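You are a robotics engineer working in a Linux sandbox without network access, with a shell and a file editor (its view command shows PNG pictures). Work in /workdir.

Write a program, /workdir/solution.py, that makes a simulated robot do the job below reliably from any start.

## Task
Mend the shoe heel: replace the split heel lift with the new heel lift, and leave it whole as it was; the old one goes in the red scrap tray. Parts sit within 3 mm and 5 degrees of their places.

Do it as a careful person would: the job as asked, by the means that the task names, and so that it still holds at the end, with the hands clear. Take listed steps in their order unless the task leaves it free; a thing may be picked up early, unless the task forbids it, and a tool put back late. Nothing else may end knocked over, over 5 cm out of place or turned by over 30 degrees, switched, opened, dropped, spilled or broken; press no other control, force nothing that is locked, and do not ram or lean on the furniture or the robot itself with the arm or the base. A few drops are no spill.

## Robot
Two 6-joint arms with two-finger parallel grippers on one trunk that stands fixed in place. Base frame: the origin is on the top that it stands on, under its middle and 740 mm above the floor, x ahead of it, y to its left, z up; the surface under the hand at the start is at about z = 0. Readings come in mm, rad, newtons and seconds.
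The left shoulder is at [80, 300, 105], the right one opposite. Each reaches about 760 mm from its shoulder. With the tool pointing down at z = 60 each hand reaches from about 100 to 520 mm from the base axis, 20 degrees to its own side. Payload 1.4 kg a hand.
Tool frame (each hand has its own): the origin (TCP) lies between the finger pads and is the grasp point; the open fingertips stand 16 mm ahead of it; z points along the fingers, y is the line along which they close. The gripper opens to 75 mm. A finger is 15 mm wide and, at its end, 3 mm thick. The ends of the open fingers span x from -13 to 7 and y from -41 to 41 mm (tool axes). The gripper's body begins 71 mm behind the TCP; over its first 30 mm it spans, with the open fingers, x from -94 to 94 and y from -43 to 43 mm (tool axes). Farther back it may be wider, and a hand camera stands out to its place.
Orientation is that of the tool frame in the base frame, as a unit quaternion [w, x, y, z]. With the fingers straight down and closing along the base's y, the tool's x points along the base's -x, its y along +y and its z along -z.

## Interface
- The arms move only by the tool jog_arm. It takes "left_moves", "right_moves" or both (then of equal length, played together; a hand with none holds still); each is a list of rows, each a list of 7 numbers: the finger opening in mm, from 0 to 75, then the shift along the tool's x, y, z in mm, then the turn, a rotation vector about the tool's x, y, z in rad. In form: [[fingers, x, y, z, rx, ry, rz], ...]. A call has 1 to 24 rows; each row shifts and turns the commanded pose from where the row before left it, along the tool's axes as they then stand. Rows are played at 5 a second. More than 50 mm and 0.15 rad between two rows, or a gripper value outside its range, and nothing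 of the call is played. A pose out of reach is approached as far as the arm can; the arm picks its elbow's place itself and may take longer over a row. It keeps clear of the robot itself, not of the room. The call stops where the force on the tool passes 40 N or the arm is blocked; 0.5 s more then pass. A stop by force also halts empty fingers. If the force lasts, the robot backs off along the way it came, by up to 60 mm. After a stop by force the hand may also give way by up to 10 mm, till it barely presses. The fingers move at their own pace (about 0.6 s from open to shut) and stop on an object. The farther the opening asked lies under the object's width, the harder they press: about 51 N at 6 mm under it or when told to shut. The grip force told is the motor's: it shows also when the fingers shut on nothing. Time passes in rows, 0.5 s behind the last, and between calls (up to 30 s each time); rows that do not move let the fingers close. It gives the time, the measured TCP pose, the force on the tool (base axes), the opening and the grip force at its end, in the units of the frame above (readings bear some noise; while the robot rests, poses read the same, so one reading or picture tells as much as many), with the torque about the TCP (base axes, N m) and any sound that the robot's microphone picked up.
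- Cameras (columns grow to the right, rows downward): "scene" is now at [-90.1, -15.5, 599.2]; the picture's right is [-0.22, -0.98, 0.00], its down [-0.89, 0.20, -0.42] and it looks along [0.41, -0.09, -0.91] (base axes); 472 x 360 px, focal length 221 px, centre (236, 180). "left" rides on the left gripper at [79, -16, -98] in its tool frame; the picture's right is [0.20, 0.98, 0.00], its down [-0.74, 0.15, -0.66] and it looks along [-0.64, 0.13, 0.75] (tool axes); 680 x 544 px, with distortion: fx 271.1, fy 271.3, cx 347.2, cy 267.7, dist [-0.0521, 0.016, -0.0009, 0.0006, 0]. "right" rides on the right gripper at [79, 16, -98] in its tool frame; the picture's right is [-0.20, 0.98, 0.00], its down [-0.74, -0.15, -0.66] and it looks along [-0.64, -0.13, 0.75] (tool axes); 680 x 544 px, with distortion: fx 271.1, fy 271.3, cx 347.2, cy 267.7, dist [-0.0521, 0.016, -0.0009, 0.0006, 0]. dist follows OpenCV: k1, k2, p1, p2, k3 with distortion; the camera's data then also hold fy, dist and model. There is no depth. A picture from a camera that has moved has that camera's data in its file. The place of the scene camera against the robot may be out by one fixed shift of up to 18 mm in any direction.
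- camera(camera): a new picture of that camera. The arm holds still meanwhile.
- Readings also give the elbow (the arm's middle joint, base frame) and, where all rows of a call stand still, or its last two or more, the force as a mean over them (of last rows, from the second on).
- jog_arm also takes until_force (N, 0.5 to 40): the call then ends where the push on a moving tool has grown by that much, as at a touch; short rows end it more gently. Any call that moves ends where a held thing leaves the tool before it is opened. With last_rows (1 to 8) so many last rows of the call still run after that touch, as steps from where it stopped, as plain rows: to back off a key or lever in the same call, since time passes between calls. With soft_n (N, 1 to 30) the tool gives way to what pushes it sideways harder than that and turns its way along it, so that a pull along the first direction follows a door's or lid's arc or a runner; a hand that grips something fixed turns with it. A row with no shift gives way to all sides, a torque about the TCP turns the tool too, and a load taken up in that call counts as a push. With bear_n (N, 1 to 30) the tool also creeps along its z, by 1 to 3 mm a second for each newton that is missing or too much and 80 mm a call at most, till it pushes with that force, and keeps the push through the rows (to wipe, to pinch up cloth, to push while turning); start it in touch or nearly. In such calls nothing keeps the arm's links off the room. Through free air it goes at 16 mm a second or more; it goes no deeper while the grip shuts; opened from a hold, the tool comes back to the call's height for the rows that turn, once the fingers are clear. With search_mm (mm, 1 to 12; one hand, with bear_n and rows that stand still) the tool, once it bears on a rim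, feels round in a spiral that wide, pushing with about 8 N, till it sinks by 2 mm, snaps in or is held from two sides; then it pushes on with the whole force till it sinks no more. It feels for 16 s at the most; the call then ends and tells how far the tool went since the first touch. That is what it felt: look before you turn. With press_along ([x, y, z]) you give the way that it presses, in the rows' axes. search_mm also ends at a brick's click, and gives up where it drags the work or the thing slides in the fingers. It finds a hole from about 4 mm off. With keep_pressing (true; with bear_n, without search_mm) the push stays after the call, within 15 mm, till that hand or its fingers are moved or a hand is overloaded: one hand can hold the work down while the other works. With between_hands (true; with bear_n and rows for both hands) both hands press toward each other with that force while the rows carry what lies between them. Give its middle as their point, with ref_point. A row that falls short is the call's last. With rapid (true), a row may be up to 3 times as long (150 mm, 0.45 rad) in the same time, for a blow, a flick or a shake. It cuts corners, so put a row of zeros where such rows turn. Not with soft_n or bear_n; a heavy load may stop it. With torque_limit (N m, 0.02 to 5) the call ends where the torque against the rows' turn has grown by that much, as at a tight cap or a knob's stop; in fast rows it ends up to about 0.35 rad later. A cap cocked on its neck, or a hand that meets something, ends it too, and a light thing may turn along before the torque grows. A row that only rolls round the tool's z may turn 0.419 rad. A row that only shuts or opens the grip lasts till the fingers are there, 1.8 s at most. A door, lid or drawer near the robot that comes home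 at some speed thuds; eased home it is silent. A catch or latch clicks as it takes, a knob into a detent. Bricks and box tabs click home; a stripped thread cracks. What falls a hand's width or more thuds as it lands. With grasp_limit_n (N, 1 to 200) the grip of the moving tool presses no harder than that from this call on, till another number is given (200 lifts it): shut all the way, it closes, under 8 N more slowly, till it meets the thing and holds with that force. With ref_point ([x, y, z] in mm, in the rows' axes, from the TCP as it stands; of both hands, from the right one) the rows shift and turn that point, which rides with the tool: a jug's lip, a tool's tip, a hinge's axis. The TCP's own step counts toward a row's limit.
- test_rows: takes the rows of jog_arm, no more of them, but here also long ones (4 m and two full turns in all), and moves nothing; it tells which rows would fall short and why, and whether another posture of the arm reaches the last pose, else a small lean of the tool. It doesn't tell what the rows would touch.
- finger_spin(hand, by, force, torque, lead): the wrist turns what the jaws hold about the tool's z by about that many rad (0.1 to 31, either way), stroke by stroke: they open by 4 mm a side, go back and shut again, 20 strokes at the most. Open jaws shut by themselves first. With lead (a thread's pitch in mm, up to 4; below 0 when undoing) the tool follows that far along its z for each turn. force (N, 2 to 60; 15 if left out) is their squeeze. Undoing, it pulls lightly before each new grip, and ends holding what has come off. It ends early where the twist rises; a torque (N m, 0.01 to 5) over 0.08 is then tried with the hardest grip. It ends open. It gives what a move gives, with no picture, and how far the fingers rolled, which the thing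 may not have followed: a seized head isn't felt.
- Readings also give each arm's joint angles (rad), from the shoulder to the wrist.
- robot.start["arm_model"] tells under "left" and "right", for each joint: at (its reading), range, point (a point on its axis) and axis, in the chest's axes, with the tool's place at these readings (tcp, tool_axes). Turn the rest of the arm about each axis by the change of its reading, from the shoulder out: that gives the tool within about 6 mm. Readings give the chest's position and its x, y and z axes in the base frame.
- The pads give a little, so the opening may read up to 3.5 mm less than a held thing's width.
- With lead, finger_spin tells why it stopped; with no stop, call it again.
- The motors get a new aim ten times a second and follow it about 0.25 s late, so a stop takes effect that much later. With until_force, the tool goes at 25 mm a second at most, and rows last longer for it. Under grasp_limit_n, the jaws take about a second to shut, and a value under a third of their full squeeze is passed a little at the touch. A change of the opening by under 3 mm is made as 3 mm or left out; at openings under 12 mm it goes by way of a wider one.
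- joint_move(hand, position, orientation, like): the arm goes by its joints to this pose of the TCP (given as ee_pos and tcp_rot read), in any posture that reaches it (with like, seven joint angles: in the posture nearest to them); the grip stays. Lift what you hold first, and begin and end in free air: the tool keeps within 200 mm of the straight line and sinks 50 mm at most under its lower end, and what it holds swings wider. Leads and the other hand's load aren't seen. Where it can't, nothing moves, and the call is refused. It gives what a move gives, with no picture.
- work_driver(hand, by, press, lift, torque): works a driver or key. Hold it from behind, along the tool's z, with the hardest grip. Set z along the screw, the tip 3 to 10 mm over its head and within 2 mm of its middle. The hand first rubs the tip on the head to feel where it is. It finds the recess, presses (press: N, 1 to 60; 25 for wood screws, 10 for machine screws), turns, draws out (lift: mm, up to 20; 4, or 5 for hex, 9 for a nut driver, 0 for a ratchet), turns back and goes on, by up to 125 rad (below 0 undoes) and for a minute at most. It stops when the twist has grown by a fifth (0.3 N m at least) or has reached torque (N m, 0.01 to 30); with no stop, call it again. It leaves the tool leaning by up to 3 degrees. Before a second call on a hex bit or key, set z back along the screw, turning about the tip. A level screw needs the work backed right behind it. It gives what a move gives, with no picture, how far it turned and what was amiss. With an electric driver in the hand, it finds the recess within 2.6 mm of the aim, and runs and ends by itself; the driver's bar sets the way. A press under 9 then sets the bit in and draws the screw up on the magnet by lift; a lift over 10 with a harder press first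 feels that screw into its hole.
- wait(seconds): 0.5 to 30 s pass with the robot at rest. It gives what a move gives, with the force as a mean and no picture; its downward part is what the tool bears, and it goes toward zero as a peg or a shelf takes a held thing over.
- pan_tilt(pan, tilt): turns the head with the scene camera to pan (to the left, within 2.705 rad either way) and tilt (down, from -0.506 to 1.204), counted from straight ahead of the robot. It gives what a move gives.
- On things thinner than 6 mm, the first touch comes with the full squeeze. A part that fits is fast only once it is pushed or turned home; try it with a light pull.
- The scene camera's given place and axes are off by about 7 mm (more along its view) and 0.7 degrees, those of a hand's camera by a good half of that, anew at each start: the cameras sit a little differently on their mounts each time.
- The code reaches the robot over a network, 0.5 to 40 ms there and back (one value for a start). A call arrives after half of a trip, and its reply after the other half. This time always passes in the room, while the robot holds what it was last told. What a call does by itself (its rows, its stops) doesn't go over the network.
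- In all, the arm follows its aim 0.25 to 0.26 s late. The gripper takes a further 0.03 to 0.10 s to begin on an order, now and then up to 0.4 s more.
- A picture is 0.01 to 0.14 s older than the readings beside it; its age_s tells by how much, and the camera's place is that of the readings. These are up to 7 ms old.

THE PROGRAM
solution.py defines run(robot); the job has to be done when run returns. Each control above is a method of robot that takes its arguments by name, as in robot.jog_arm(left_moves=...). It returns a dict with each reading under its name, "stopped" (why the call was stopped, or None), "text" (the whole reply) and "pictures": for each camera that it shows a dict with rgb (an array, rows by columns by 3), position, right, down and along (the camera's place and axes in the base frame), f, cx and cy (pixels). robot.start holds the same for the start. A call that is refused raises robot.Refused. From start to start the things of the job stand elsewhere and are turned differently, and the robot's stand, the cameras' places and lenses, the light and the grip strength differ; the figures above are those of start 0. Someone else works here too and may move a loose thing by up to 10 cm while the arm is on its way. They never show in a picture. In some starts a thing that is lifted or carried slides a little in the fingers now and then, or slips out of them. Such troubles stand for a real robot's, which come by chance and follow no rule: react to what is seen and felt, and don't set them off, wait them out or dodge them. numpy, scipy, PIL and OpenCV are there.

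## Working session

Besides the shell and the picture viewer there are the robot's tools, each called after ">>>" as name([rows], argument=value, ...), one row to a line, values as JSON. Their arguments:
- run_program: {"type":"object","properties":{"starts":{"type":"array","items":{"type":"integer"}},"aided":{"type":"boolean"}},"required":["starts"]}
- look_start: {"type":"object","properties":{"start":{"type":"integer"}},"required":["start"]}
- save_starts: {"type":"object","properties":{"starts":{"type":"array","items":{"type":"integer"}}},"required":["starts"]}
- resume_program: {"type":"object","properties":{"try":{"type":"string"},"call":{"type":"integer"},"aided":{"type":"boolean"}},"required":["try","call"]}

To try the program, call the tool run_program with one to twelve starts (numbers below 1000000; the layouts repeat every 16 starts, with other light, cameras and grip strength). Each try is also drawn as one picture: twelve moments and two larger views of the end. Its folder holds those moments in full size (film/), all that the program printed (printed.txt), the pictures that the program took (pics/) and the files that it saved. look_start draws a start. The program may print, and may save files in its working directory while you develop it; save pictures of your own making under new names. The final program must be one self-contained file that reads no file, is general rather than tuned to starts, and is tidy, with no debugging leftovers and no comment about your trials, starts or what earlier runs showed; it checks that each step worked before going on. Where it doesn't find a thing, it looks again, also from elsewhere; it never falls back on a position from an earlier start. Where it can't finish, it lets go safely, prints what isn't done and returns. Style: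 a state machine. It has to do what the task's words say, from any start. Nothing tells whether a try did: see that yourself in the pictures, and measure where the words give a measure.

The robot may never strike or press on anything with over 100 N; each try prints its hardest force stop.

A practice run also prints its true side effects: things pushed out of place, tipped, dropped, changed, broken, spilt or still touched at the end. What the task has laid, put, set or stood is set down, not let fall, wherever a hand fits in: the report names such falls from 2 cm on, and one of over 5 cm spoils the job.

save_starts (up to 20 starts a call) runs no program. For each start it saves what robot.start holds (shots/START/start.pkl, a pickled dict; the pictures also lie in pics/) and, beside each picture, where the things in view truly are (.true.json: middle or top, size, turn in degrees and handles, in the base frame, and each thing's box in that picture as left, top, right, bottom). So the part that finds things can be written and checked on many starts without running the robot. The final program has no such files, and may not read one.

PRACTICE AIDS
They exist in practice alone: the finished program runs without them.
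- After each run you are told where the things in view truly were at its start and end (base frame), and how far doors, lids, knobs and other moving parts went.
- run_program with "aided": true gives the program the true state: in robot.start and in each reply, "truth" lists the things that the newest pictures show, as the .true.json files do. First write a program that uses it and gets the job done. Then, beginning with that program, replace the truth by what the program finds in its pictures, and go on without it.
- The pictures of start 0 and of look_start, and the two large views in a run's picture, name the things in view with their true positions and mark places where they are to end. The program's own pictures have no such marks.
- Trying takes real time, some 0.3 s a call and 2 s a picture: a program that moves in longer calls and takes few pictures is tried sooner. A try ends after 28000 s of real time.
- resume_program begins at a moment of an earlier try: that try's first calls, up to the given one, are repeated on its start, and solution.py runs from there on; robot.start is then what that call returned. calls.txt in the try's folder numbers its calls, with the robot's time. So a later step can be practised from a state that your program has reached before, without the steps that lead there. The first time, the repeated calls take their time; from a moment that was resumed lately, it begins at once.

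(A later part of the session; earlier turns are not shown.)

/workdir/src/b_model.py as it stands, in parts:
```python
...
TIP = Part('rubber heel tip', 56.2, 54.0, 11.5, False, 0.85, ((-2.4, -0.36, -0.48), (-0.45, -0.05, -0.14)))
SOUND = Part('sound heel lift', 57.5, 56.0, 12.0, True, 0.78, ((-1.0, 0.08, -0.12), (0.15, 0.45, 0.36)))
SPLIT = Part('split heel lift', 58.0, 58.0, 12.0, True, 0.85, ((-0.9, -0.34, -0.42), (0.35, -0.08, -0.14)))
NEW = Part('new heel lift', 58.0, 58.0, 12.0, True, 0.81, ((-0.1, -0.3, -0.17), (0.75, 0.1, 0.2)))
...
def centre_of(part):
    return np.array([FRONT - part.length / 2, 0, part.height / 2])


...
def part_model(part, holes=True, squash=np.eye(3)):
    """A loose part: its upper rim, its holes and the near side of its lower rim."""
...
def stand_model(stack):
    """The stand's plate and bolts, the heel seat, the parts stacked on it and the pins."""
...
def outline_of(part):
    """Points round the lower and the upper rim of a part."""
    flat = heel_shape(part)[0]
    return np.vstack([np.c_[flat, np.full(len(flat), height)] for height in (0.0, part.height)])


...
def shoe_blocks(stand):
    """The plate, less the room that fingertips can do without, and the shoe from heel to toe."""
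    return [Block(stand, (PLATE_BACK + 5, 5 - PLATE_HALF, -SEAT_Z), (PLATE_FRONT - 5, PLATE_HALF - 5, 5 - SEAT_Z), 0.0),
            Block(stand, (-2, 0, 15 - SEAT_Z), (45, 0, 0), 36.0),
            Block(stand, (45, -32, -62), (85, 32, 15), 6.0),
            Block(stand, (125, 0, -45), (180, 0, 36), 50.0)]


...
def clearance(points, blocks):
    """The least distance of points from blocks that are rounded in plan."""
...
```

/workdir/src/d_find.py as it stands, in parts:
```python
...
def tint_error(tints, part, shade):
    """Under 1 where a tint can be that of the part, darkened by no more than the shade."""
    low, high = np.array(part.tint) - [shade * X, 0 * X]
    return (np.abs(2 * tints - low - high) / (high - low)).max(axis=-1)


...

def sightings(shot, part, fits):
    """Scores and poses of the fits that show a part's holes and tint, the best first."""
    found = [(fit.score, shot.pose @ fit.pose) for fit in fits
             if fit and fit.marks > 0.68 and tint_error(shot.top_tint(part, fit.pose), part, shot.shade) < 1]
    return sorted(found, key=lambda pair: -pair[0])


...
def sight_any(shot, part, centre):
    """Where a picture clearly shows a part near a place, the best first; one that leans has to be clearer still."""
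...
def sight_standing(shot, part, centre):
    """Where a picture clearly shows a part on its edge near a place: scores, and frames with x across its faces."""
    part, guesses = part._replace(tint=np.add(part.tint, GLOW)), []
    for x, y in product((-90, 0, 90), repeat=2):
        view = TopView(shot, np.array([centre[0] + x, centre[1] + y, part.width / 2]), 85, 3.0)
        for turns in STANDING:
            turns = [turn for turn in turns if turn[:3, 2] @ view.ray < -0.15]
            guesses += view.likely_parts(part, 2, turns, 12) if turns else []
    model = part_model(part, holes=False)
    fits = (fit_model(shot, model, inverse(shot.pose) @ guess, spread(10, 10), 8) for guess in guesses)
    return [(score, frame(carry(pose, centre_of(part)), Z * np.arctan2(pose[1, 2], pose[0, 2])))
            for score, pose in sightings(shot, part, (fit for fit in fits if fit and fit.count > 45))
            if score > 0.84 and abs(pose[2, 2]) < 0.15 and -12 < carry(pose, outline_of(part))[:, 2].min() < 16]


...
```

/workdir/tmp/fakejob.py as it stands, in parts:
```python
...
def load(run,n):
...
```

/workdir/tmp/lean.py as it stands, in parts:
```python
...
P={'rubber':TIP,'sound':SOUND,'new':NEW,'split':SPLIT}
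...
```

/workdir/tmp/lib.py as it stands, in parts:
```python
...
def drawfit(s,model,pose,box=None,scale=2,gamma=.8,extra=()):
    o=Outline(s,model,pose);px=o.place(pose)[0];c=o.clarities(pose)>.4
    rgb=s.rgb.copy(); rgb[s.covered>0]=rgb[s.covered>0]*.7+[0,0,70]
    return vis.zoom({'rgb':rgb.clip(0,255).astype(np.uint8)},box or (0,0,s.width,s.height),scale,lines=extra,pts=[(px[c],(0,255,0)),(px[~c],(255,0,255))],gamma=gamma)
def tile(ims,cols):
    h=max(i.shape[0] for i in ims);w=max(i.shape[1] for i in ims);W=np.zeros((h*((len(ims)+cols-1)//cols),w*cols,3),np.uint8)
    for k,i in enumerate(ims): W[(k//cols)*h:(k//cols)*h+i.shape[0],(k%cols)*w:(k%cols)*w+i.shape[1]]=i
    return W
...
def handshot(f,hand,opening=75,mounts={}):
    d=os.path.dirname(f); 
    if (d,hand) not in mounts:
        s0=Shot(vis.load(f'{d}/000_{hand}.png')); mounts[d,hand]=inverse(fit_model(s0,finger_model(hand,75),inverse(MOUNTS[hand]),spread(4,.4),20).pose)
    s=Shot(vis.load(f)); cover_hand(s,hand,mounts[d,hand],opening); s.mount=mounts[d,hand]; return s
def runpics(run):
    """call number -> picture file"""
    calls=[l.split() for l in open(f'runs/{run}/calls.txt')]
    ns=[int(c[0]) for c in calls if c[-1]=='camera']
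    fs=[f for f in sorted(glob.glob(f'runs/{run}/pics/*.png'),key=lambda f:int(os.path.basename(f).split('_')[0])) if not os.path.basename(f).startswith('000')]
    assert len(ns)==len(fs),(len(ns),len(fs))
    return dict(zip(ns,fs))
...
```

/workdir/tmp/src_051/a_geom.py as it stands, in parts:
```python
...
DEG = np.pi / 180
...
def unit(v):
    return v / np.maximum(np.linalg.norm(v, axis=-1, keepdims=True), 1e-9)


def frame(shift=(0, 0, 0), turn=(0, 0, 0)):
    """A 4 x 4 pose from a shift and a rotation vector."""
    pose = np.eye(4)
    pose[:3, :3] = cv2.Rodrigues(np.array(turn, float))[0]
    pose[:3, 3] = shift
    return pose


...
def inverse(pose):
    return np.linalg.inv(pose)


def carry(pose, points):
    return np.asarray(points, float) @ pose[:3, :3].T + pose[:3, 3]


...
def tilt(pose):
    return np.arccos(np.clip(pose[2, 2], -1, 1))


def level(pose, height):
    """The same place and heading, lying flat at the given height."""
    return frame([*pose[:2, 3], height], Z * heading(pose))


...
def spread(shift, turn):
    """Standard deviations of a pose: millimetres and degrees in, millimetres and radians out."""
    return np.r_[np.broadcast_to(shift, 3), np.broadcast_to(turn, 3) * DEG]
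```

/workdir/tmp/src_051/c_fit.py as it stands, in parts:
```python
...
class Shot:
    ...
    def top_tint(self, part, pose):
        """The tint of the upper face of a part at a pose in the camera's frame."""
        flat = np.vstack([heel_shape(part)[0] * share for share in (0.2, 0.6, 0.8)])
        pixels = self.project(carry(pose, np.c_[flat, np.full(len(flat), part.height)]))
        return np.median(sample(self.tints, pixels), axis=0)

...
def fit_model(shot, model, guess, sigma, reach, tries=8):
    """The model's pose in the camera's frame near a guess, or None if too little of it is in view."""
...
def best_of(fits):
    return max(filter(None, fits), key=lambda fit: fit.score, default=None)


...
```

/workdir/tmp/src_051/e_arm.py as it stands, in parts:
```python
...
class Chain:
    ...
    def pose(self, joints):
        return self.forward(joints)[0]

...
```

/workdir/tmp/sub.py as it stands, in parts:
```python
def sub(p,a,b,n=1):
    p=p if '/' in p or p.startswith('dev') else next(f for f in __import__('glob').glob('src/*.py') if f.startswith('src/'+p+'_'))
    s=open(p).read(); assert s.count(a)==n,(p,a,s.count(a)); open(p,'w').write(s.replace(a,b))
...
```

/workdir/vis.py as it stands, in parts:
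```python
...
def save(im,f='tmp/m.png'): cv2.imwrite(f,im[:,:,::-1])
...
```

View /workdir/runs/060_start188/film.png

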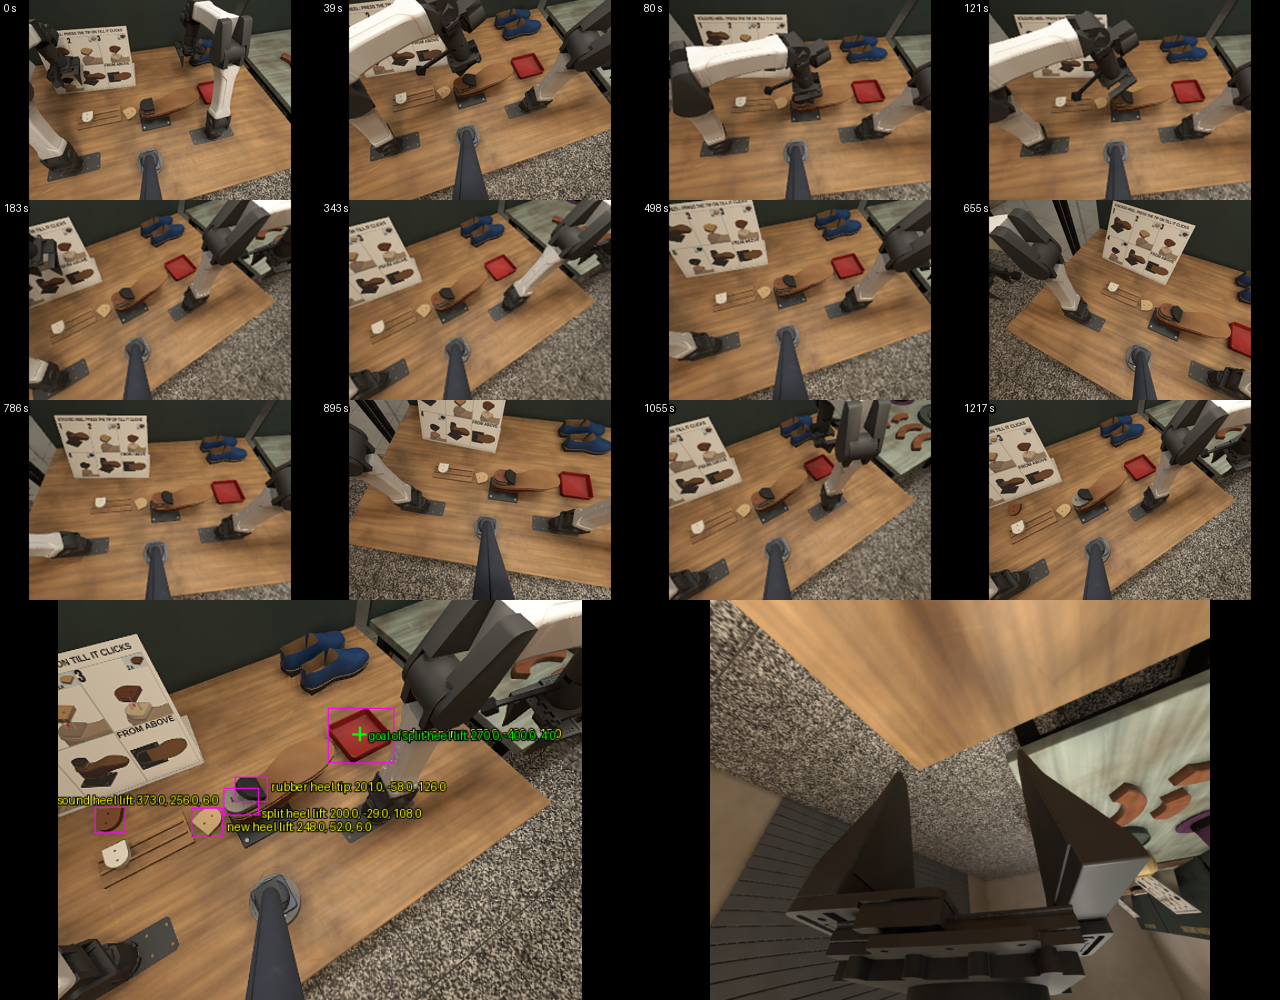

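```bash
cd /workdir && ls runs/060_start188/pics | grep png | head -30 | tr '\n' ' '; cat tmp/lib.py; cat src/c_fit.py
```

```text
000_left.png 000_right.png 000_scene.png 010_scene.png 012_scene.png 017_left.png 019_left.png 022_left.png 024_left.png 030_scene.png 031_left.png 037_left.png 039_left.png 044_scene.png 046_scene.png 050_left.png 054_left.png 057_left.png 059_left.png 061_left.png 070_left.png 072_left.png 075_left.png 077_left.png 079_left.png 083_left.png 086_left.png 089_left.png 098_left.png 101_left.png import glob, pickle, sys, json, time, os
for f in sorted(glob.glob('src/[a-z]_*.py')): exec(compile(open(f).read(), f, 'exec'))
import vis
np.set_printoptions(precision=2,suppress=True,linewidth=170)
def pics(n,cam): return sorted(glob.glob(f'data/{n}/pics/*_{cam}.png'))
def truth(n): return json.load(open(f'data/{n}/truth2.json'))
def tpose(t,part):
    p=frame(t['centre'],Z*t['yaw']*DEG); return p@frame(-centre_of(part))
def drawfit(s,model,pose,box=None,scale=2,gamma=.8,extra=()):
    o=Outline(s,model,pose);px=o.place(pose)[0];c=o.clarities(pose)>.4
    rgb=s.rgb.copy(); rgb[s.covered>0]=rgb[s.covered>0]*.7+[0,0,70]
    return vis.zoom({'rgb':rgb.clip(0,255).astype(np.uint8)},box or (0,0,s.width,s.height),scale,lines=extra,pts=[(px[c],(0,255,0)),(px[~c],(255,0,255))],gamma=gamma)
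def tile(ims,cols):
    h=max(i.shape[0] for i in ims);w=max(i.shape[1] for i in ims);W=np.zeros((h*((len(ims)+cols-1)//cols),w*cols,3),np.uint8)
    for k,i in enumerate(ims): W[(k//cols)*h:(k//cols)*h+i.shape[0],(k%cols)*w:(k%cols)*w+i.shape[1]]=i
    return W
def cover_hand(s,hand,mount,opening):
    for side,o in finger_outlines(hand,opening):
        root=np.array([[x,y+opening/2,-66] for x in (-36,10) for y in (0,25)])*[1,side,1]
        s.cover(carry(inverse(mount),np.vstack([o,root])))
    s.cover(carry(inverse(mount),corners_of((-45,-60,-110),(25,60,-62))))
def handshot(f,hand,opening=75,mounts={}):
    d=os.path.dirname(f); 
    if (d,hand) not in mounts:
        s0=Shot(vis.load(f'{d}/000_{hand}.png')); mounts[d,hand]=inverse(fit_model(s0,finger_model(hand,75),inverse(MOUNTS[hand]),spread(4,.4),20).pose)
    s=Shot(vis.load(f)); cover_hand(s,hand,mounts[d,hand],opening); s.mount=mounts[d,hand]; return s
def runpics(run):
    """call number -> picture file"""
    calls=[l.split() for l in open(f'runs/{run}/calls.txt')]
    ns=[int(c[0]) for c in calls if c[-1]=='camera']
    fs=[f for f in sorted(glob.glob(f'runs/{run}/pics/*.png'),key=lambda f:int(os.path.basename(f).split('_')[0])) if not os.path.basename(f).startswith('000')]
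    assert len(ns)==len(fs),(len(ns),len(fs))
    return dict(zip(ns,fs))
def logpics(run):
    """logged call number -> picture file"""
    fs=sorted([f for f in glob.glob(f'runs/{run}/pics/*.png') if not os.path.basename(f).startswith('000')],key=lambda f:int(os.path.basename(f).split('_')[0]))
    seq=[]
    for l in open(f'runs/{run}/log.txt'):
        if ' camera ' in l and l.strip().startswith('#'): seq.append(int(l.split()[0][1:]))
        if 'DROP' in l: seq+=[-1,-1]
    return dict(zip(seq,fs[-len(seq):]))
# ---------------------------------------------------------------- fitting outlines to pictures

# A fit's score is the mean clarity of its edges; marks is that of the edges with a known colour step alone.
Fit = namedtuple('Fit', 'pose score count marks')
WOOD = np.array([4.7, 0.35, 0.42])
TABLE_SAMPLES = np.array([[x, y, 0.0] for x in range(-60, 600, 12) for y in range(-600, 700, 12)])


class Shot:
    """A picture with its lens, the camera's pose as read, and its colour gradients."""

    def __init__(self, picture, pose=None, shade=0.0):
        self.shade = shade
        self.rgb = cv2.GaussianBlur(np.asarray(picture['rgb'], np.float32), (0, 0), 0.7)
        self.height, self.width = self.rgb.shape[:2]
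        self.focal = np.array([picture['f'], picture.get('fy', picture['f'])], float)
        self.centre = np.array([picture['cx'], picture['cy']], float)
        self.dist = np.array(picture.get('dist', np.zeros(5)), float)
        given = frame_of_axes(*(picture[key] for key in ('position', 'right', 'down', 'along')))
        self.pose = given if pose is None else pose
        light = cv2.GaussianBlur(self.rgb.mean(axis=2), (0, 0), 5)[..., None] + 25
        self.slopes = [cv2.Sobel(self.rgb, -1, *order) / (8 * light) for order in ((1, 0), (0, 1))]
        self.covered = np.zeros((self.height, self.width), np.uint8)
        tints = np.log(self.rgb + 6) @ np.array([[1 / 3, 1, 0], [1 / 3, -1, 1], [1 / 3, 0, -1]], np.float32)
        pixels = self.project(carry(inverse(self.pose), TABLE_SAMPLES))
        table = sample(tints, pixels)
        table = table[self.is_open(pixels) & (np.abs(table - WOOD) < [1.0, 0.22, 0.25]).all(axis=1)]
        self.tints = tints - np.float32(np.median(table, axis=0) if len(table) > 20 else WOOD)

    def project(self, points):
        """Pixels of points given in the camera's frame."""
        flat = np.clip(points[..., :2] / np.maximum(points[..., 2:], 1.0), -3, 3)
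        k1, k2, p1, p2, k3 = self.dist
        x, y = flat[..., 0], flat[..., 1]
        r = x * x + y * y
        gain = 1 + r * (k1 + r * (k2 + r * k3))
        bent = np.stack([x * gain + 2 * p1 * x * y + p2 * (r + 2 * x * x),
                         y * gain + 2 * p2 * x * y + p1 * (r + 2 * y * y)], axis=-1)
        return np.where(points[..., 2:] > 1.0, bent * self.focal + self.centre, -1000.0)

    def is_open(self, pixels, border=3):
        """Which pixels lie in the picture and are not covered."""
        size = np.array([self.width, self.height])
        inside = ((pixels >= border) & (pixels < size - border)).all(axis=-1)
        at = np.clip(np.round(pixels), 0, size - 1).astype(int)
        return inside & (self.covered[at[..., 1], at[..., 0]] == 0)

    def cover(self, points):
        """Leave out of account what lies within the outline of points given in the camera's frame."""
        hull = cv2.convexHull(np.round(self.project(points)).astype(np.int32))
        cv2.fillConvexPoly(self.covered, hull, 1)
        cv2.polylines(self.covered, [hull], True, 1, 7)

    def top_tint(self, part, pose):
        """The tint of the upper face of a part at a pose in the camera's frame."""
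        flat = np.vstack([heel_shape(part)[0] * share for share in (0.2, 0.6, 0.8)])
        pixels = self.project(carry(pose, np.c_[flat, np.full(len(flat), part.height)]))
        return np.median(sample(self.tints, pixels), axis=0)

    def edge_strength(self, pixels, normals, steps):
        """How clearly an edge with the given normal and colour step shows at rows of pixels."""
        du, dv = (sample(slope, pixels) for slope in self.slopes)
        nu, nv = normals[:, None, :1], normals[:, None, 1:]
        across, along = du * nu + dv * nv, dv * nu - du * nv
        signed = np.einsum('nkc,nc->nk', across, steps)
        strength = np.where(steps.any(axis=1)[:, None], signed, np.linalg.norm(across, axis=2))
        return np.maximum(strength - 0.5 * np.linalg.norm(along, axis=2), 0)


def sample(image, pixels):
    where = np.asarray(pixels, np.float32)
    rows = where.reshape(len(where), -1, 2)
    values = cv2.remap(image, rows, None, cv2.INTER_LINEAR, borderMode=cv2.BORDER_REPLICATE)
    return values.reshape(where.shape[:-1] + image.shape[2:])


def clarity(strength):
    return strength ** 2 / (strength ** 2 + 0.03 ** 2)


def behind(eye, points, solid):
    """Which points a convex solid, given by its planes, hides from the eye."""
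    start = solid[:, :3] @ eye - solid[:, 3] + 0.4
    rate = (points - eye) @ solid[:, :3].T
    crossing = -start / np.where(np.abs(rate) < 1e-9, 1e-9, rate)
    enters = np.where(rate < 0, crossing, 0).max(axis=1)
    leaves = np.where(rate >= 0, crossing, 1).min(axis=1)
    return enters < np.minimum(leaves, 1)


class Outline:
    """The edges of a model that a picture can show when the model is near a given pose."""

    def __init__(self, shot, model, pose):
        self.shot = shot
        eye = inverse(pose)[:3, 3]
        edges, solids = model(eye)
        outward = unit(np.cross(edges[:, 0:3] - eye, edges[:, 3:6]))
        edges[:, 0:3] += outward * edges[:, 9:10]
        self.keep = shot.is_open(shot.project(carry(pose, edges[:, 0:3])))
        for solid in solids:
            self.keep &= ~behind(eye, edges[:, 0:3], solid)
        edges = edges[self.keep]
        self.points, self.tangents, self.steps = edges[:, 0:3], edges[:, 3:6], edges[:, 6:9]

    def place(self, pose):
        """Pixels and outward normals of the edge points."""
        pixels = self.shot.project(carry(pose, self.points))
        ahead = unit(self.shot.project(carry(pose, self.points + 0.1 * self.tangents)) - pixels)
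        return pixels, np.c_[-ahead[:, 1], ahead[:, 0]]

    def motion(self, pose, pixels):
        """How the pixels move with a small shift and turn of the model."""
        moves = [np.broadcast_to(axis, self.points.shape) for axis in (X, Y, Z)]
        moves += [np.cross(axis, self.points) for axis in (X, Y, Z)]
        moved = self.shot.project(carry(pose, self.points + 1e-4 * np.array(moves)))
        return (moved - pixels).transpose(1, 2, 0) / 1e-4

    def clarities(self, pose):
        pixels, normals = self.place(pose)
        near = pixels[:, None] + np.array([-0.5, 0, 0.5])[:, None] * normals[:, None]
        return clarity(self.shot.edge_strength(near, normals, self.steps).max(axis=1))

    def offsets(self, pixels, normals, reach):
        """Distance along each normal to the best edge in reach, and how clear that edge is."""
        away = np.arange(-reach - 0.5, reach + 0.6, 0.5)
        line = pixels[:, None] + away[:, None] * normals[:, None]
        strength = self.shot.edge_strength(line, normals, self.steps)
        left, middle, right = strength[:, :-2], strength[:, 1:-1], strength[:, 2:]
        peaks = np.where((middle > left) & (middle >= right), middle, 0)
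        best = (np.sqrt(peaks) * np.exp(-(away[1:-1] / reach) ** 2)).argmax(axis=1)
        pick = np.arange(len(best)), best
        curve = np.minimum(left[pick] - 2 * middle[pick] + right[pick], -1e-9)
        fine = np.clip(0.25 * (left[pick] - right[pick]) / curve, -0.25, 0.25)
        return away[1:-1][best] + fine, clarity(peaks[pick])

    def likely_starts(self, guess, sigma, reach, count):
        """Poses that put the outline on the best matching shifts in the picture."""
        pixels, normals = self.place(guess)
        line = np.arange(-reach, reach + 1, 1.5)
        shifts = np.stack(np.meshgrid(line, line), axis=-1).reshape(-1, 2)
        strength = self.shot.edge_strength(pixels[:, None] + shifts, normals, self.steps)
        votes = cv2.GaussianBlur(clarity(strength).mean(axis=0).reshape(len(line), -1), (0, 0), 0.8)
        peaks = np.where(votes == cv2.dilate(votes, np.ones((3, 3))), votes, 0).ravel()
        motion = self.motion(guess, pixels).reshape(-1, 6)
        solver = np.linalg.solve(motion.T @ motion + np.diag(sigma ** -2.0), motion.T)
        steps = [solver @ np.tile(shifts[i], len(pixels)) for i in np.argsort(-peaks)[:count]]
        return [guess @ frame(step[:3], step[3:]) for step in steps]

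    def refine(self, pose, guess, sigma, reaches):
        """Pull the outline onto the picture's edges."""
        prior = np.diag(sigma ** -2.0)
        for reach in reaches:
            pixels, normals = self.place(pose)
            offset, clear = self.offsets(pixels, normals, reach)
            motion = np.einsum('nd,ndk->nk', normals, self.motion(pose, pixels))
            step, scale = np.zeros(6), 0.3 * reach
            for _ in range(3):
                weight = clear / (scale ** 2 + (offset - motion @ step) ** 2) / 3
                firmness = motion.T @ (motion * weight[:, None]) + prior
                step = np.linalg.solve(firmness, motion.T @ (weight * offset) - prior @ gap(guess, pose))
            pose = pose @ frame(step[:3], step[3:])
        return pose


def fit_model(shot, model, guess, sigma, reach, tries=8):
    """The model's pose in the camera's frame near a guess, or None if too little of it is in view."""
    outline = Outline(shot, model, guess)
    if len(outline.points) < 20:
        return None
    starts = [guess] + outline.likely_starts(guess, sigma, reach, 3)
    outline = Outline(shot, model, starts[1])
    if len(outline.points) < 20:
        return None

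    def merit(pose):
        return outline.clarities(pose).sum() - 0.7 * np.sum((gap(guess, pose) / sigma) ** 2)

    pose = max((outline.refine(start, guess, sigma, (7, 5, 3, 2)) for start in starts), key=merit)
    dice = np.random.default_rng(0)
    for _ in range(tries):
        step = dice.normal(size=6) * np.minimum(sigma, spread(2.5, 3.0))
        other = outline.refine(pose @ frame(step[:3], step[3:]), guess, sigma, (7, 5, 3, 2))
        pose = max(pose, other, key=merit)
    outline = Outline(shot, model, pose)
    if len(outline.points) < 20:
        return None
    pose = outline.refine(pose, guess, sigma, (2, 1.5, 1.5))
    clear, marked = outline.clarities(pose), outline.steps.any(axis=1)
    return Fit(pose, clear.mean(), len(clear), clear[marked].mean() if marked.any() else 1.0)


def best_of(fits):
    return max(filter(None, fits), key=lambda fit: fit.score, default=None)


def scores(fit, least):
    return fit is not None and fit.score >= least
```

```bash
cd /workdir && cat > tmp/t.py <<'E'
exec(open('tmp/lib.py').read())
R='060_start188'; P=runpics(R)
print({k:os.path.basename(v) for k,v in list(P.items())[:16]})
ims=[]
for n in (31,42):
    s=handshot(P[n],'left')
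    ims.append(cv2.resize((255*(s.rgb/255)**.7).astype(np.uint8),None,fx=1.3,fy=1.3))
from PIL import Image
Image.fromarray(tile(ims,2)).save('tmp/m.png')
E
python3 - < tmp/t.py
```

```text
{8: '010_scene.png', 10: '012_scene.png', 14: '017_left.png', 16: '019_left.png', 18: '022_left.png', 20: '024_left.png', 25: '030_scene.png', 26: '031_left.png', 31: '037_left.png', 33: '039_left.png', 37: '044_scene.png', 39: '046_scene.png', 42: '050_left.png', 45: '054_left.png', 47: '057_left.png', 49: '059_left.png'}
```

View /workdir/tmp/m.png

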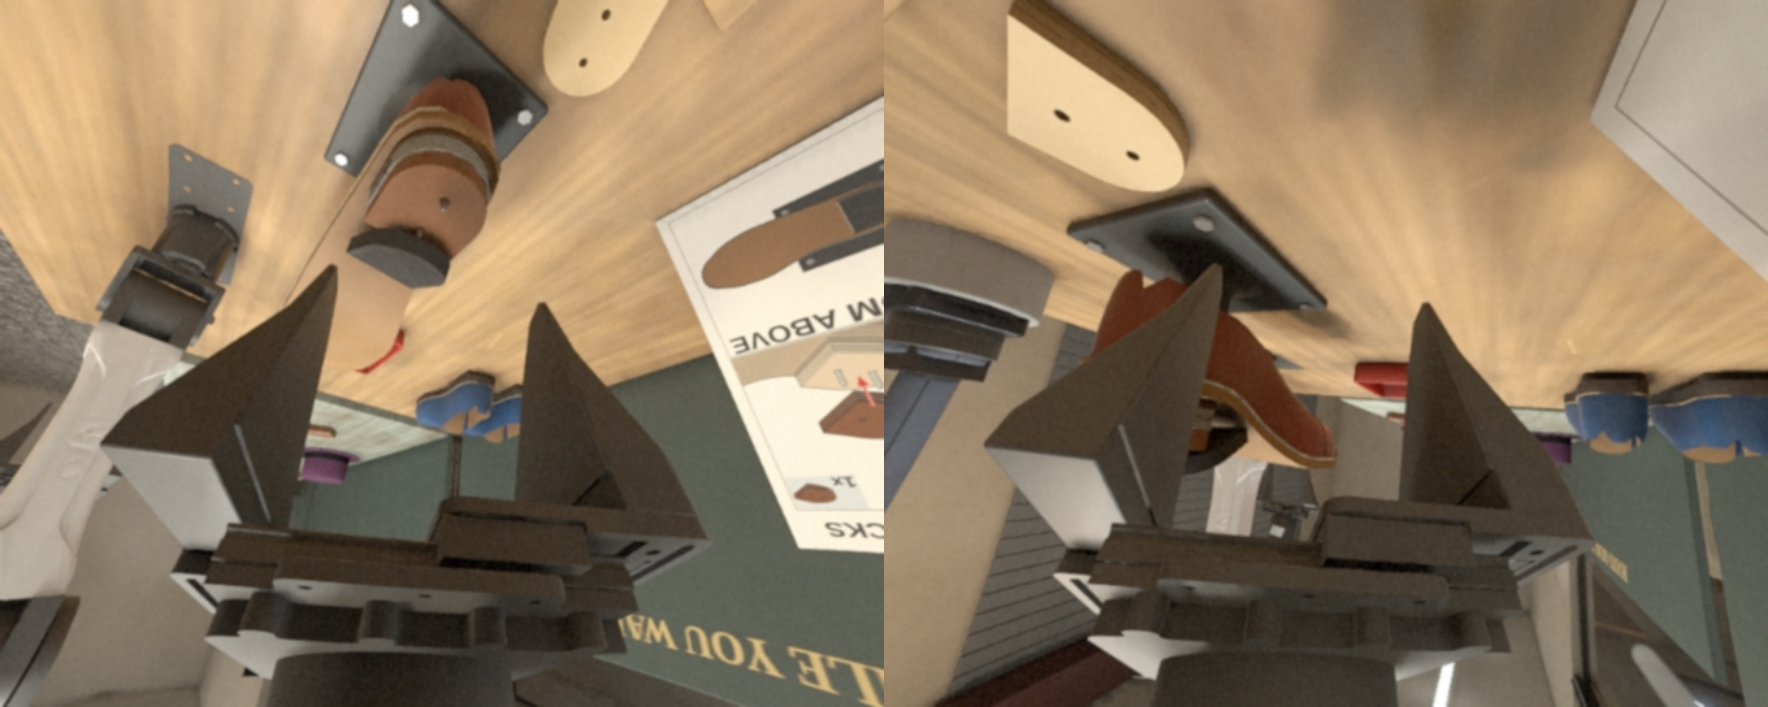

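```bash
cd /workdir && cat tmp/lean.py | head -60; cat > tmp/t.py <<'E'
exec(open('tmp/lib.py').read())
R='060_start188'; P=runpics(R)
s=handshot(P[42],'left'); s.shade=1.0
stand=frame([200,-29+2,102],Z*-90*DEG)
f=fit_model(s,stand_model([SPLIT,SOUND]),inverse(s.pose)@frame([215,-32,102],Z*-91*DEG),spread(8,4),24)
print(f.score,(s.pose@f.pose)[:3,3],tilt(s.pose@f.pose)/DEG)
seen=s.pose@f.pose; fix=level(seen,102)@inverse(seen); s.pose=fix@s.pose; stand=level(seen,102)
out=sight_any(s,TIP,np.array([305.2,-30.2,0]))
ims=[]
for p in out:
    o=carry(p,outline_of(TIP))
    print(p[:3,3],tilt(p)/DEG,o[:,2].min(),o[:,2].max(),clearance(o,shoe_blocks(stand)[:1]))
    ims.append(drawfit(s,part_model(TIP),inverse(s.pose)@p,(100,100,400,320),3))
from PIL import Image
if ims: Image.fromarray(tile(ims,2)).save('tmp/m.png')
E
python3 - < tmp/t.py
```

```text
exec(open('tmp/lib.py').read())
cases=pickle.load(open('tmp/leancases.pkl','rb'))
P={'rubber':TIP,'sound':SOUND,'new':NEW,'split':SPLIT}
def leaning(leans,dw=45,ds=20):
    return [frame(turn=Z*way*DEG)@frame(turn=Y*lean*DEG)@frame(turn=Z*(spin-way)*DEG) for lean in leans for way in range(0,360,dw) for spin in range(0,360,ds)]
def sight_lean(shot,part,centre,turns,count=2):
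    view=TopView(shot,centre+Z*20,80,2.0)
    turns=[t for t in turns if t[:3,2]@view.ray<-0.3]
    return sightings(shot,part,(fit_model(shot,part_model(part),inverse(shot.pose)@g,spread(8,10),8) for g in view.likely_parts(part,count,turns,20)))
def show(found,part): return [(round(float(s),2),carry(p,centre_of(part)).round().tolist(),round(tilt(p)/DEG)) for s,p in found]
0.7969698929364843 [202.34 -17.54  99.5 ] 3.674044266251332
```

```bash
cd /workdir && cat > tmp/t.py <<'E'
exec(open('tmp/lib.py').read())
R='060_start188'; P=runpics(R)
s=handshot(P[42],'left'); s.shade=1.0; p0=s.pose.copy()
f=best_of(fit_model(s,stand_model([SPLIT,SOUND]),inverse(s.pose)@frame([215+dx,-32+dy,102+dz],Z*-91*DEG),spread(8,4),24) for dx in (-12,0) for dy in (0,10) for dz in (-5,5))
seen=s.pose@f.pose; print(f.score,seen[:3,3],tilt(seen)/DEG)
stand=frame([215,-32.5,102],Z*-91.1*DEG); s.pose=stand@inverse(f.pose)
ims=[]
rng=np.random.default_rng(0)
for k in range(8):
  out=sight_any(s,TIP,np.array([305.2,-30.2,0])+rng.normal(size=3)*[4,4,2]*(k>0))
  for p in out:
    o=carry(p,outline_of(TIP))
    print(k,p[:3,3],tilt(p)/DEG,o[:,2].min(),o[:,2].max(),clearance(o,shoe_blocks(stand)[:1]),s.top_tint(TIP,inverse(s.pose)@p))
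    ims.append(drawfit(s,part_model(TIP),inverse(s.pose)@p,(100,100,400,320),3))
from PIL import Image
if ims: Image.fromarray(tile(ims[:2],2)).save('tmp/m.png')
E
python3 - < tmp/t.py
```

```text
0.8891433023730886 [201.61 -16.37 101.35] 2.884586603864817
1 [277.58 -48.38  12.19] 29.588501706278098 -4.097508596470174 36.501365996326456 -2.4784036612271763 [-1.38 -0.22 -0.32]
2 [270.55 -61.64   7.23] 36.931116501103304 -12.985929581530776 33.84084872350304 -2.1504313923016127 [-1.27 -0.22 -0.32]
5 [283.95 -38.18  14.84] 33.71818234980638 -1.2581915633510334 42.97916417373005 -2.1326304428258567 [-1.05 -0.23 -0.32]
5 [280.98 -45.89  12.62] 33.581080190844965 -6.019562498460015 38.23802329290511 -2.2341669782054936 [-1.01 -0.23 -0.32]
7 [278.23 -26.82  12.71] 36.06595011450594 -7.679397914771215 38.37621079665766 -2.469189836690589 [-1.47 -0.21 -0.29]
7 [279.22 -59.19  11.47] 33.63566000919009 -6.9048504062227565 37.10421735770336 -2.4531028817772693 [-1.01 -0.23 -0.33]
```

View /workdir/tmp/m.png

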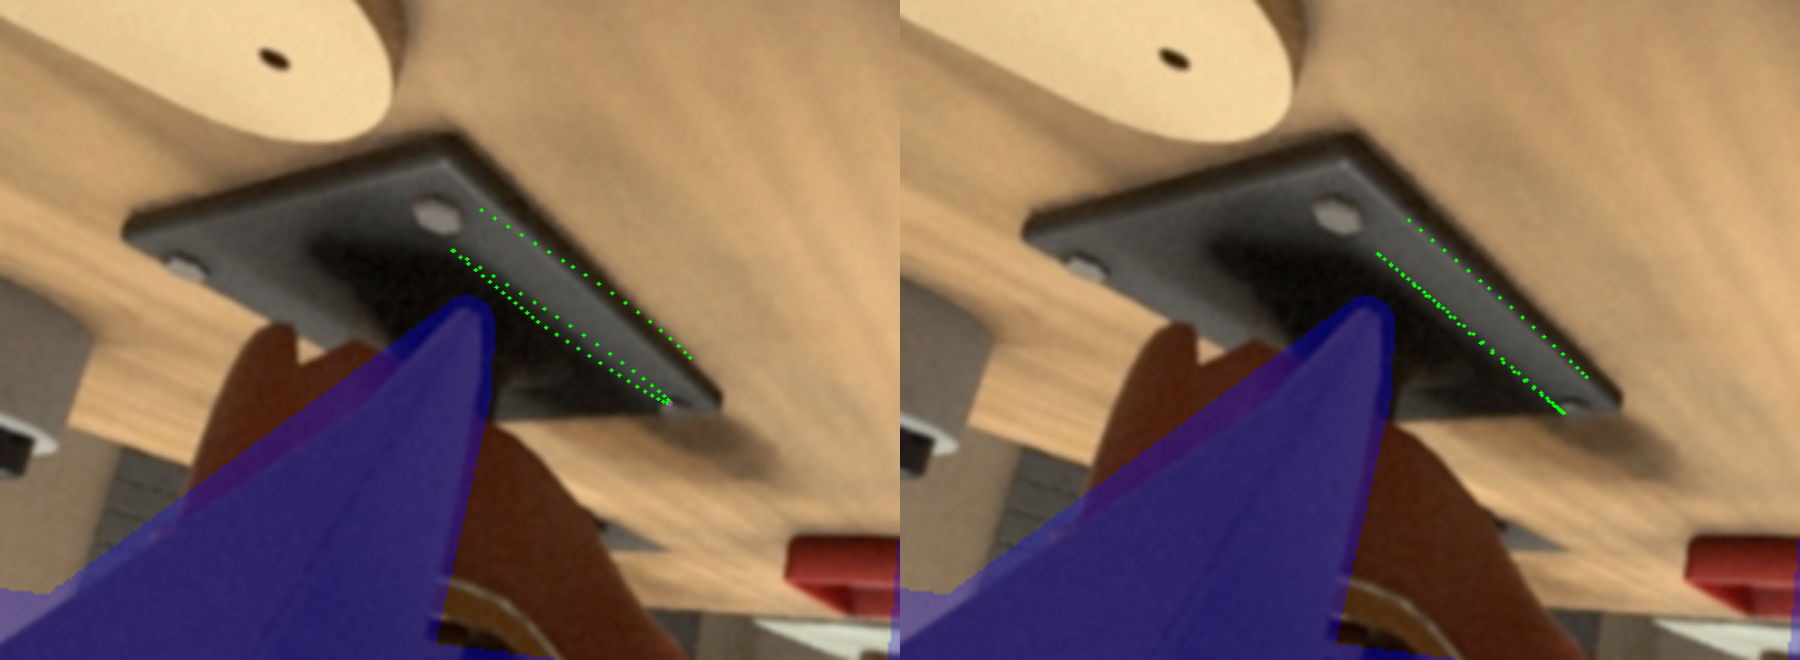

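```bash
cd /workdir && cat > tmp/t.py <<'E'
exec(open('tmp/lib.py').read())
cases=pickle.load(open('tmp/leancases.pkl','rb'))
print(len(cases),type(cases[0]),[type(x) for x in cases[0]], [x if not hasattr(x,'shape') or x.size<20 else x.shape for x in cases[0]])
R='060_start188'; P=runpics(R)
s=handshot(P[42],'left'); s.shade=1.0
f=best_of(fit_model(s,stand_model([SPLIT,SOUND]),inverse(s.pose)@frame([215+dx,-32+dy,102+dz],Z*-91*DEG),spread(8,4),24) for dx in (-12,0) for dy in (0,10) for dz in (-5,5))
stand=frame([215,-32.5,102],Z*-91.1*DEG); s.pose=stand@inverse(f.pose)
rng=np.random.default_rng(0)
for k in range(20):
  for p in sight_any(s,TIP,np.array([305.2,-30.2,0])+rng.normal(size=3)*[6,6,3]):
    q=inverse(s.pose)@p; print(k,p[:3,3],round(q[:3,2]@unit(carry(q,Z*TIP.height)),2))
E
python3 - < tmp/t.py
```

```text
387 <class 'tuple'> [<class 'str'>, <class 'int'>, <class 'str'>, <class 'str'>, <class 'str'>, <class 'list'>, <class 'list'>] ['048_start160', 36, 'runs/048_start160/pics/044_left.png', 'left', 'rubber', [180.2, 555.7, 0.0], [91.0, 520.0, 6.0, -142.0, 180.0]]
0 [296.91 -18.45  24.58] -0.01
1 [280.02 -25.62  13.92] 0.04
1 [272.96 -56.32   8.86] 0.01
4 [268.83 -62.82   5.94] 0.01
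5 [275.3  -28.6   10.65] 0.04
6 [279.71 -19.67  13.71] 0.02
7 [270.42 -63.24   7.17] 0.01
7 [279.62 -26.58  13.89] -0.03
9 [272.92 -56.34   8.9 ] 0.02
12 [283.57 -42.89  14.47] -0.0
14 [281.66 -23.68  15.09] -0.04
17 [279.55 -61.47  11.31] -0.01
18 [273.76 -55.17   9.45] 0.02
```

```bash
cd /workdir && cat > tmp/t.py <<'E'
exec(open('tmp/lib.py').read())
cases=pickle.load(open('tmp/leancases.pkl','rb'))
P={'rubber':TIP,'sound':SOUND,'new':NEW,'split':SPLIT}
from multiprocessing import Pool
cv2.setNumThreads(1)
def work(c):
    run,n,f,hand,name,place,tr=c; part=P[name]
    try: s=handshot(f,hand)
    except Exception as e: return []
    s.shade=1.0; out=[]
    for p in sight_any(s,part,np.array(place)):
        q=inverse(s.pose)@p
        out.append((run,n,name,float(q[:3,2]@unit(q[:3,3])),float(np.linalg.norm((carry(p,centre_of(part))-tr[:3])[:2])),float(tilt(p)/DEG),p[:3,3].round().tolist(),float(np.linalg.norm((p[:3,3]-place)[:2])),tr))
    return out
t=time.time()
res=[]
for c in cases:
    res+=work(c)
    if time.time()-t>540: print('cut at',cases.index(c)); break
pickle.dump(res,open('tmp/sight.pkl','wb'))
true=[r for r in res if r[4]<35]; false=[r for r in res if r[4]>=35]
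print(len(true),len(false),time.time()-t)
print('true facing',np.sort([r[3] for r in true])[::-1][:15])
for r in false: print(r[:3],np.round(r[3:6],2),r[6],round(r[7]),r[8])
E
python3 - < tmp/t.py
```

```text
195 25 366.0093569755554
true facing [-0.58 -0.58 -0.67 -0.68 -0.68 -0.7  -0.7  -0.71 -0.71 -0.72 -0.72 -0.72 -0.72 -0.73 -0.73]
('050_start172', 159, 'new') [ -0.77 296.89   4.39] [200.0, -4.0, 95.0] 32 [478.0, -106.0, 6.0, -175.0, 180.0]
('050_start175', 62, 'rubber') [ -0.64 315.18   4.97] [265.0, 81.0, 4.0] 81 [314.0, 393.0, 19.0, 24.0, 30.0]
('050_start175', 62, 'rubber') [ -0.69 326.87   8.42] [224.0, 78.0, 2.0] 85 [314.0, 393.0, 19.0, 24.0, 30.0]
('050_start175', 76, 'rubber') [ -0.11 550.29  17.06] [409.0, -149.0, 103.0] 218 [314.0, 393.0, 19.0, 24.0, 30.0]
('050_start175', 113, 'rubber') [  -0.95 1028.24    7.55] [136.0, -619.0, -5.0] 115 [314.0, 393.0, 19.0, 24.0, 30.0]
('051_start176', 315, 'rubber') [ -0.87 973.53   6.89] [324.0, -633.0, -4.0] 74 [352.0, 341.0, 22.0, 1.0, 39.0]
('051_start176', 336, 'rubber') [ -0.76 268.59   1.66] [276.0, 83.0, -3.0] 158 [352.0, 341.0, 22.0, 1.0, 39.0]
('051_start176', 350, 'rubber') [ -0.66 291.15   9.79] [218.0, 82.0, 3.0] 86 [352.0, 341.0, 22.0, 1.0, 39.0]
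('051_start176', 428, 'rubber') [ -0.77 268.55   2.36] [276.0, 84.0, -2.0] 158 [352.0, 341.0, 22.0, 1.0, 39.0]
('051_start176', 442, 'rubber') [ -0.78 295.27  17.11] [217.0, 76.0, 2.0] 92 [352.0, 341.0, 22.0, 1.0, 39.0]
('051_start176', 442, 'rubber') [ -0.6  273.11   5.61] [264.0, 83.0, -2.0] 78 [352.0, 341.0, 22.0, 1.0, 39.0]
('051_start176', 442, 'rubber') [ -0.6  267.07   5.76] [276.0, 84.0, 0.0] 79 [352.0, 341.0, 22.0, 1.0, 39.0]
('051_start176', 489, 'rubber') [ -0.68 976.52  11.58] [338.0, -636.0, -5.0] 88 [352.0, 341.0, 22.0, 1.0, 39.0]
('051_start176', 491, 'rubber') [ -0.9  975.1    5.55] [342.0, -634.0, -2.0] 13 [352.0, 341.0, 22.0, 1.0, 39.0]
('051_start176', 512, 'rubber') [ -0.87 976.89   7.19] [304.0, -635.0, -3.0] 55 [352.0, 341.0, 22.0, 1.0, 39.0]
('051_start176', 618, 'rubber') [ -0.75 288.94  14.78] [218.0, 83.0, 7.0] 84 [352.0, 341.0, 22.0, 1.0, 39.0]
('051_start176', 618, 'rubber') [ -0.62 266.41   5.66] [276.0, 85.0, 1.0] 78 [352.0, 341.0, 22.0, 1.0, 39.0]
('051_start176', 659, 'rubber') [  -0.56 1023.     12.81] [35.0, -631.0, 1.0] 115 [352.0, 341.0, 22.0, 1.0, 39.0]
('051_start176', 706, 'rubber') [ -0.62 270.09   5.92] [262.0, 87.0, 2.0] 75 [352.0, 341.0, 22.0, 1.0, 39.0]
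('051_start176', 706, 'rubber') [ -0.81 293.8   20.19] [217.0, 77.0, 4.0] 91 [352.0, 341.0, 22.0, 1.0, 39.0]
('051_start176', 706, 'rubber') [ -0.63 268.08   6.96] [277.0, 83.0, -0.0] 82 [352.0, 341.0, 22.0, 1.0, 39.0]
('051_start181', 118, 'new') [-0.76 36.12  6.47] [223.0, 63.0, 10.0] 43 [222.0, 101.0, 6.0, -45.0, 0.0]
('051_start181', 118, 'new') [-0.76 36.1   6.45] [223.0, 63.0, 10.0] 43 [222.0, 101.0, 6.0, -45.0, 0.0]
('051_start181', 141, 'new') [-0.9  48.41  7.3 ] [104.0, 619.0, 1.0] 44 [125.0, 573.0, 6.0, 119.0, 0.0]
('051_start181', 141, 'new') [-0.9  48.37  7.22] [104.0, 619.0, 1.0] 44 [125.0, 573.0, 6.0, 119.0, 0.0]
```

```bash
cd /workdir && cat > tmp/t.py <<'E'
exec(open('tmp/sub.py').read())
s=open('src/d_find.py').read()
if 'edge-on' not in s:
  sub('d','''def sightings(shot, part, fits):
    """Scores and poses of the fits that show a part's holes and tint, the best first."""
    found = [(fit.score, shot.pose @ fit.pose) for fit in fits
             if fit and fit.marks > 0.68 and tint_error(shot.top_tint(part, fit.pose), part, shot.shade) < 1]
''','''def sightings(shot, part, fits, least_face=0.3):
    """Scores and poses of the fits that show a part's holes and tint, the best first.

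    Enough of its face has to be turned to the camera: edge-on, its outline fits any two straight lines.
    """
    found = [(fit.score, shot.pose @ fit.pose) for fit in fits
             if fit and fit.marks > 0.68 and -fit.pose[:3, 2] @ unit(fit.pose[:3, 3]) > least_face
             and tint_error(shot.top_tint(part, fit.pose), part, shot.shade) < 1]
''')
  sub('d','''sightings(shot, part, (fit for fit in fits if fit and fit.count > 45))''','''sightings(shot, part, (fit for fit in fits if fit and fit.count > 45), 0.12)''')
E
python3 - < tmp/t.py && grep -n "least_face\|0.12)" src/d_find.py && ./resume.sh 060_start188 29 && sed -n 27,31p runs/060_start188/calls.txt
```

```text
66:        white = (self.tints[..., 0] > -0.15) & (self.tints[..., 1] < -0.1) & (self.tints[..., 2] < -0.12)
108:def sightings(shot, part, fits, least_face=0.3):
114:             if fit and fit.marks > 0.68 and -fit.pose[:3, 2] @ unit(fit.pose[:3, 3]) > least_face
148:            for score, pose in sightings(shot, part, (fit for fit in fits if fit and fit.count > 45), 0.12)
1895 lines
27 39.7 s joint_move
28 41.4 s jog_arm
29 42.6 s jog_arm
30 44.5 s jog_arm
31 44.5 s camera
```

>>> resume_program(try="060_start188", call=29, aided=true)

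```text
start 188: the program ran to its end; ended at 328 s after 194 calls; force stops 0; side effects: none; picture: runs/061_start188/film.png
truly, at the start (base frame, mm): new heel lift middle [248.0, 52.0, 6.0], turned 112.0 degrees; sound heel lift middle [200.0, -29.0, 120.0], turned -90.0 degrees; rubber heel tip middle [200.0, -30.0, 132.0], turned -90.0 degrees; split heel lift middle [200.0, -29.0, 108.0], turned -90.0 degrees; red scrap tray top [270.0, -400.0, 4.0], turned -90.0 degrees; leaflet middle [526.0, 205.0, 133.0], turned -95.0 degrees; narrow heel lift middle [262.0, 250.0, 22.0], turned 0.0 degrees; lift board middle [260.0, 200.0, 8.0], turned -90.0 degrees; red scrap tray middle [270.0, -400.0, 15.0], turned -90.0 degrees; mended loafer middle [528.0, -487.0, 44.0], turned -82.0 degrees; mended loafer middle [632.0, -473.0, 44.0], turned -82.0 degrees
truly, at the end (base frame, mm): new heel lift middle [248.0, 52.0, 6.0], turned 112.0 degrees; sound heel lift middle [200.0, -29.0, 120.0], turned -90.0 degrees; rubber heel tip middle [205.0, -68.0, 127.0], turned -102.0 degrees; split heel lift middle [200.0, -29.0, 108.0], turned -90.0 degrees; red scrap tray top [270.0, -400.0, 4.0], turned -90.0 degrees; red scrap tray middle [270.0, -400.0, 15.0], turned -90.0 degrees
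Not done: take the split lift off the heel; lay the split lift in the tray; put the new heel lift on; put the sound heel lift on; put the rubber heel tip on; press the tip home; check the mended heel.
search:rubber#29 pick_up:rubber#59 search:rubber#61 pick_up:rubber#63 search:rubber#65 pick_up:rubber#69 search:rubber#71 pick_up:rubber#75 search:rubber#77 pick_up:rubber#81 search:rubber#83 pick_up:rubber#85 search:rubber#87 pick_up:rubber#91 search:rubber#93 pick_up:rubber#95 search:rubber#97 pick_up:rubber#101 search:rubber#103 pick_up:rubber#105 search:rubber#107 pick_up:rubber#111 search:rubber#113 pick_up:rubber#117 search:rubber#119 pick_up:rubber#123 search:rubber#125 pick_up:rubber#129 search:rubber#131 pick_up:rubber#135 search:rubber#137 pick_up:rubber#139 search:rubber#141 pick_up:rubber#145 search:rubber#147 pick_up:rubber#149 search:rubber#151 pick_up:rubber#155 search:rubber#157 pick_up:rubber#159 search:rubber#161 pick_up:rubber#165 search:rubber#167 pick_up:rubber#169 search:rubber#171 pick_up:rubber#175 search:rubber#177 pick_up:rubber#181 search:rubber#183 pick_up:rubber#187 search:rubber#189 pick_up:rubber#191 search:rubber#193 pick_up:rubber#197 search:rubber#199 pick_up:rubber#203 search:rubber#205 pick_up:rubber#207 search:rubber#209 pick_up:rubber#213 recover:rubber#215 recover:rubber#218
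```

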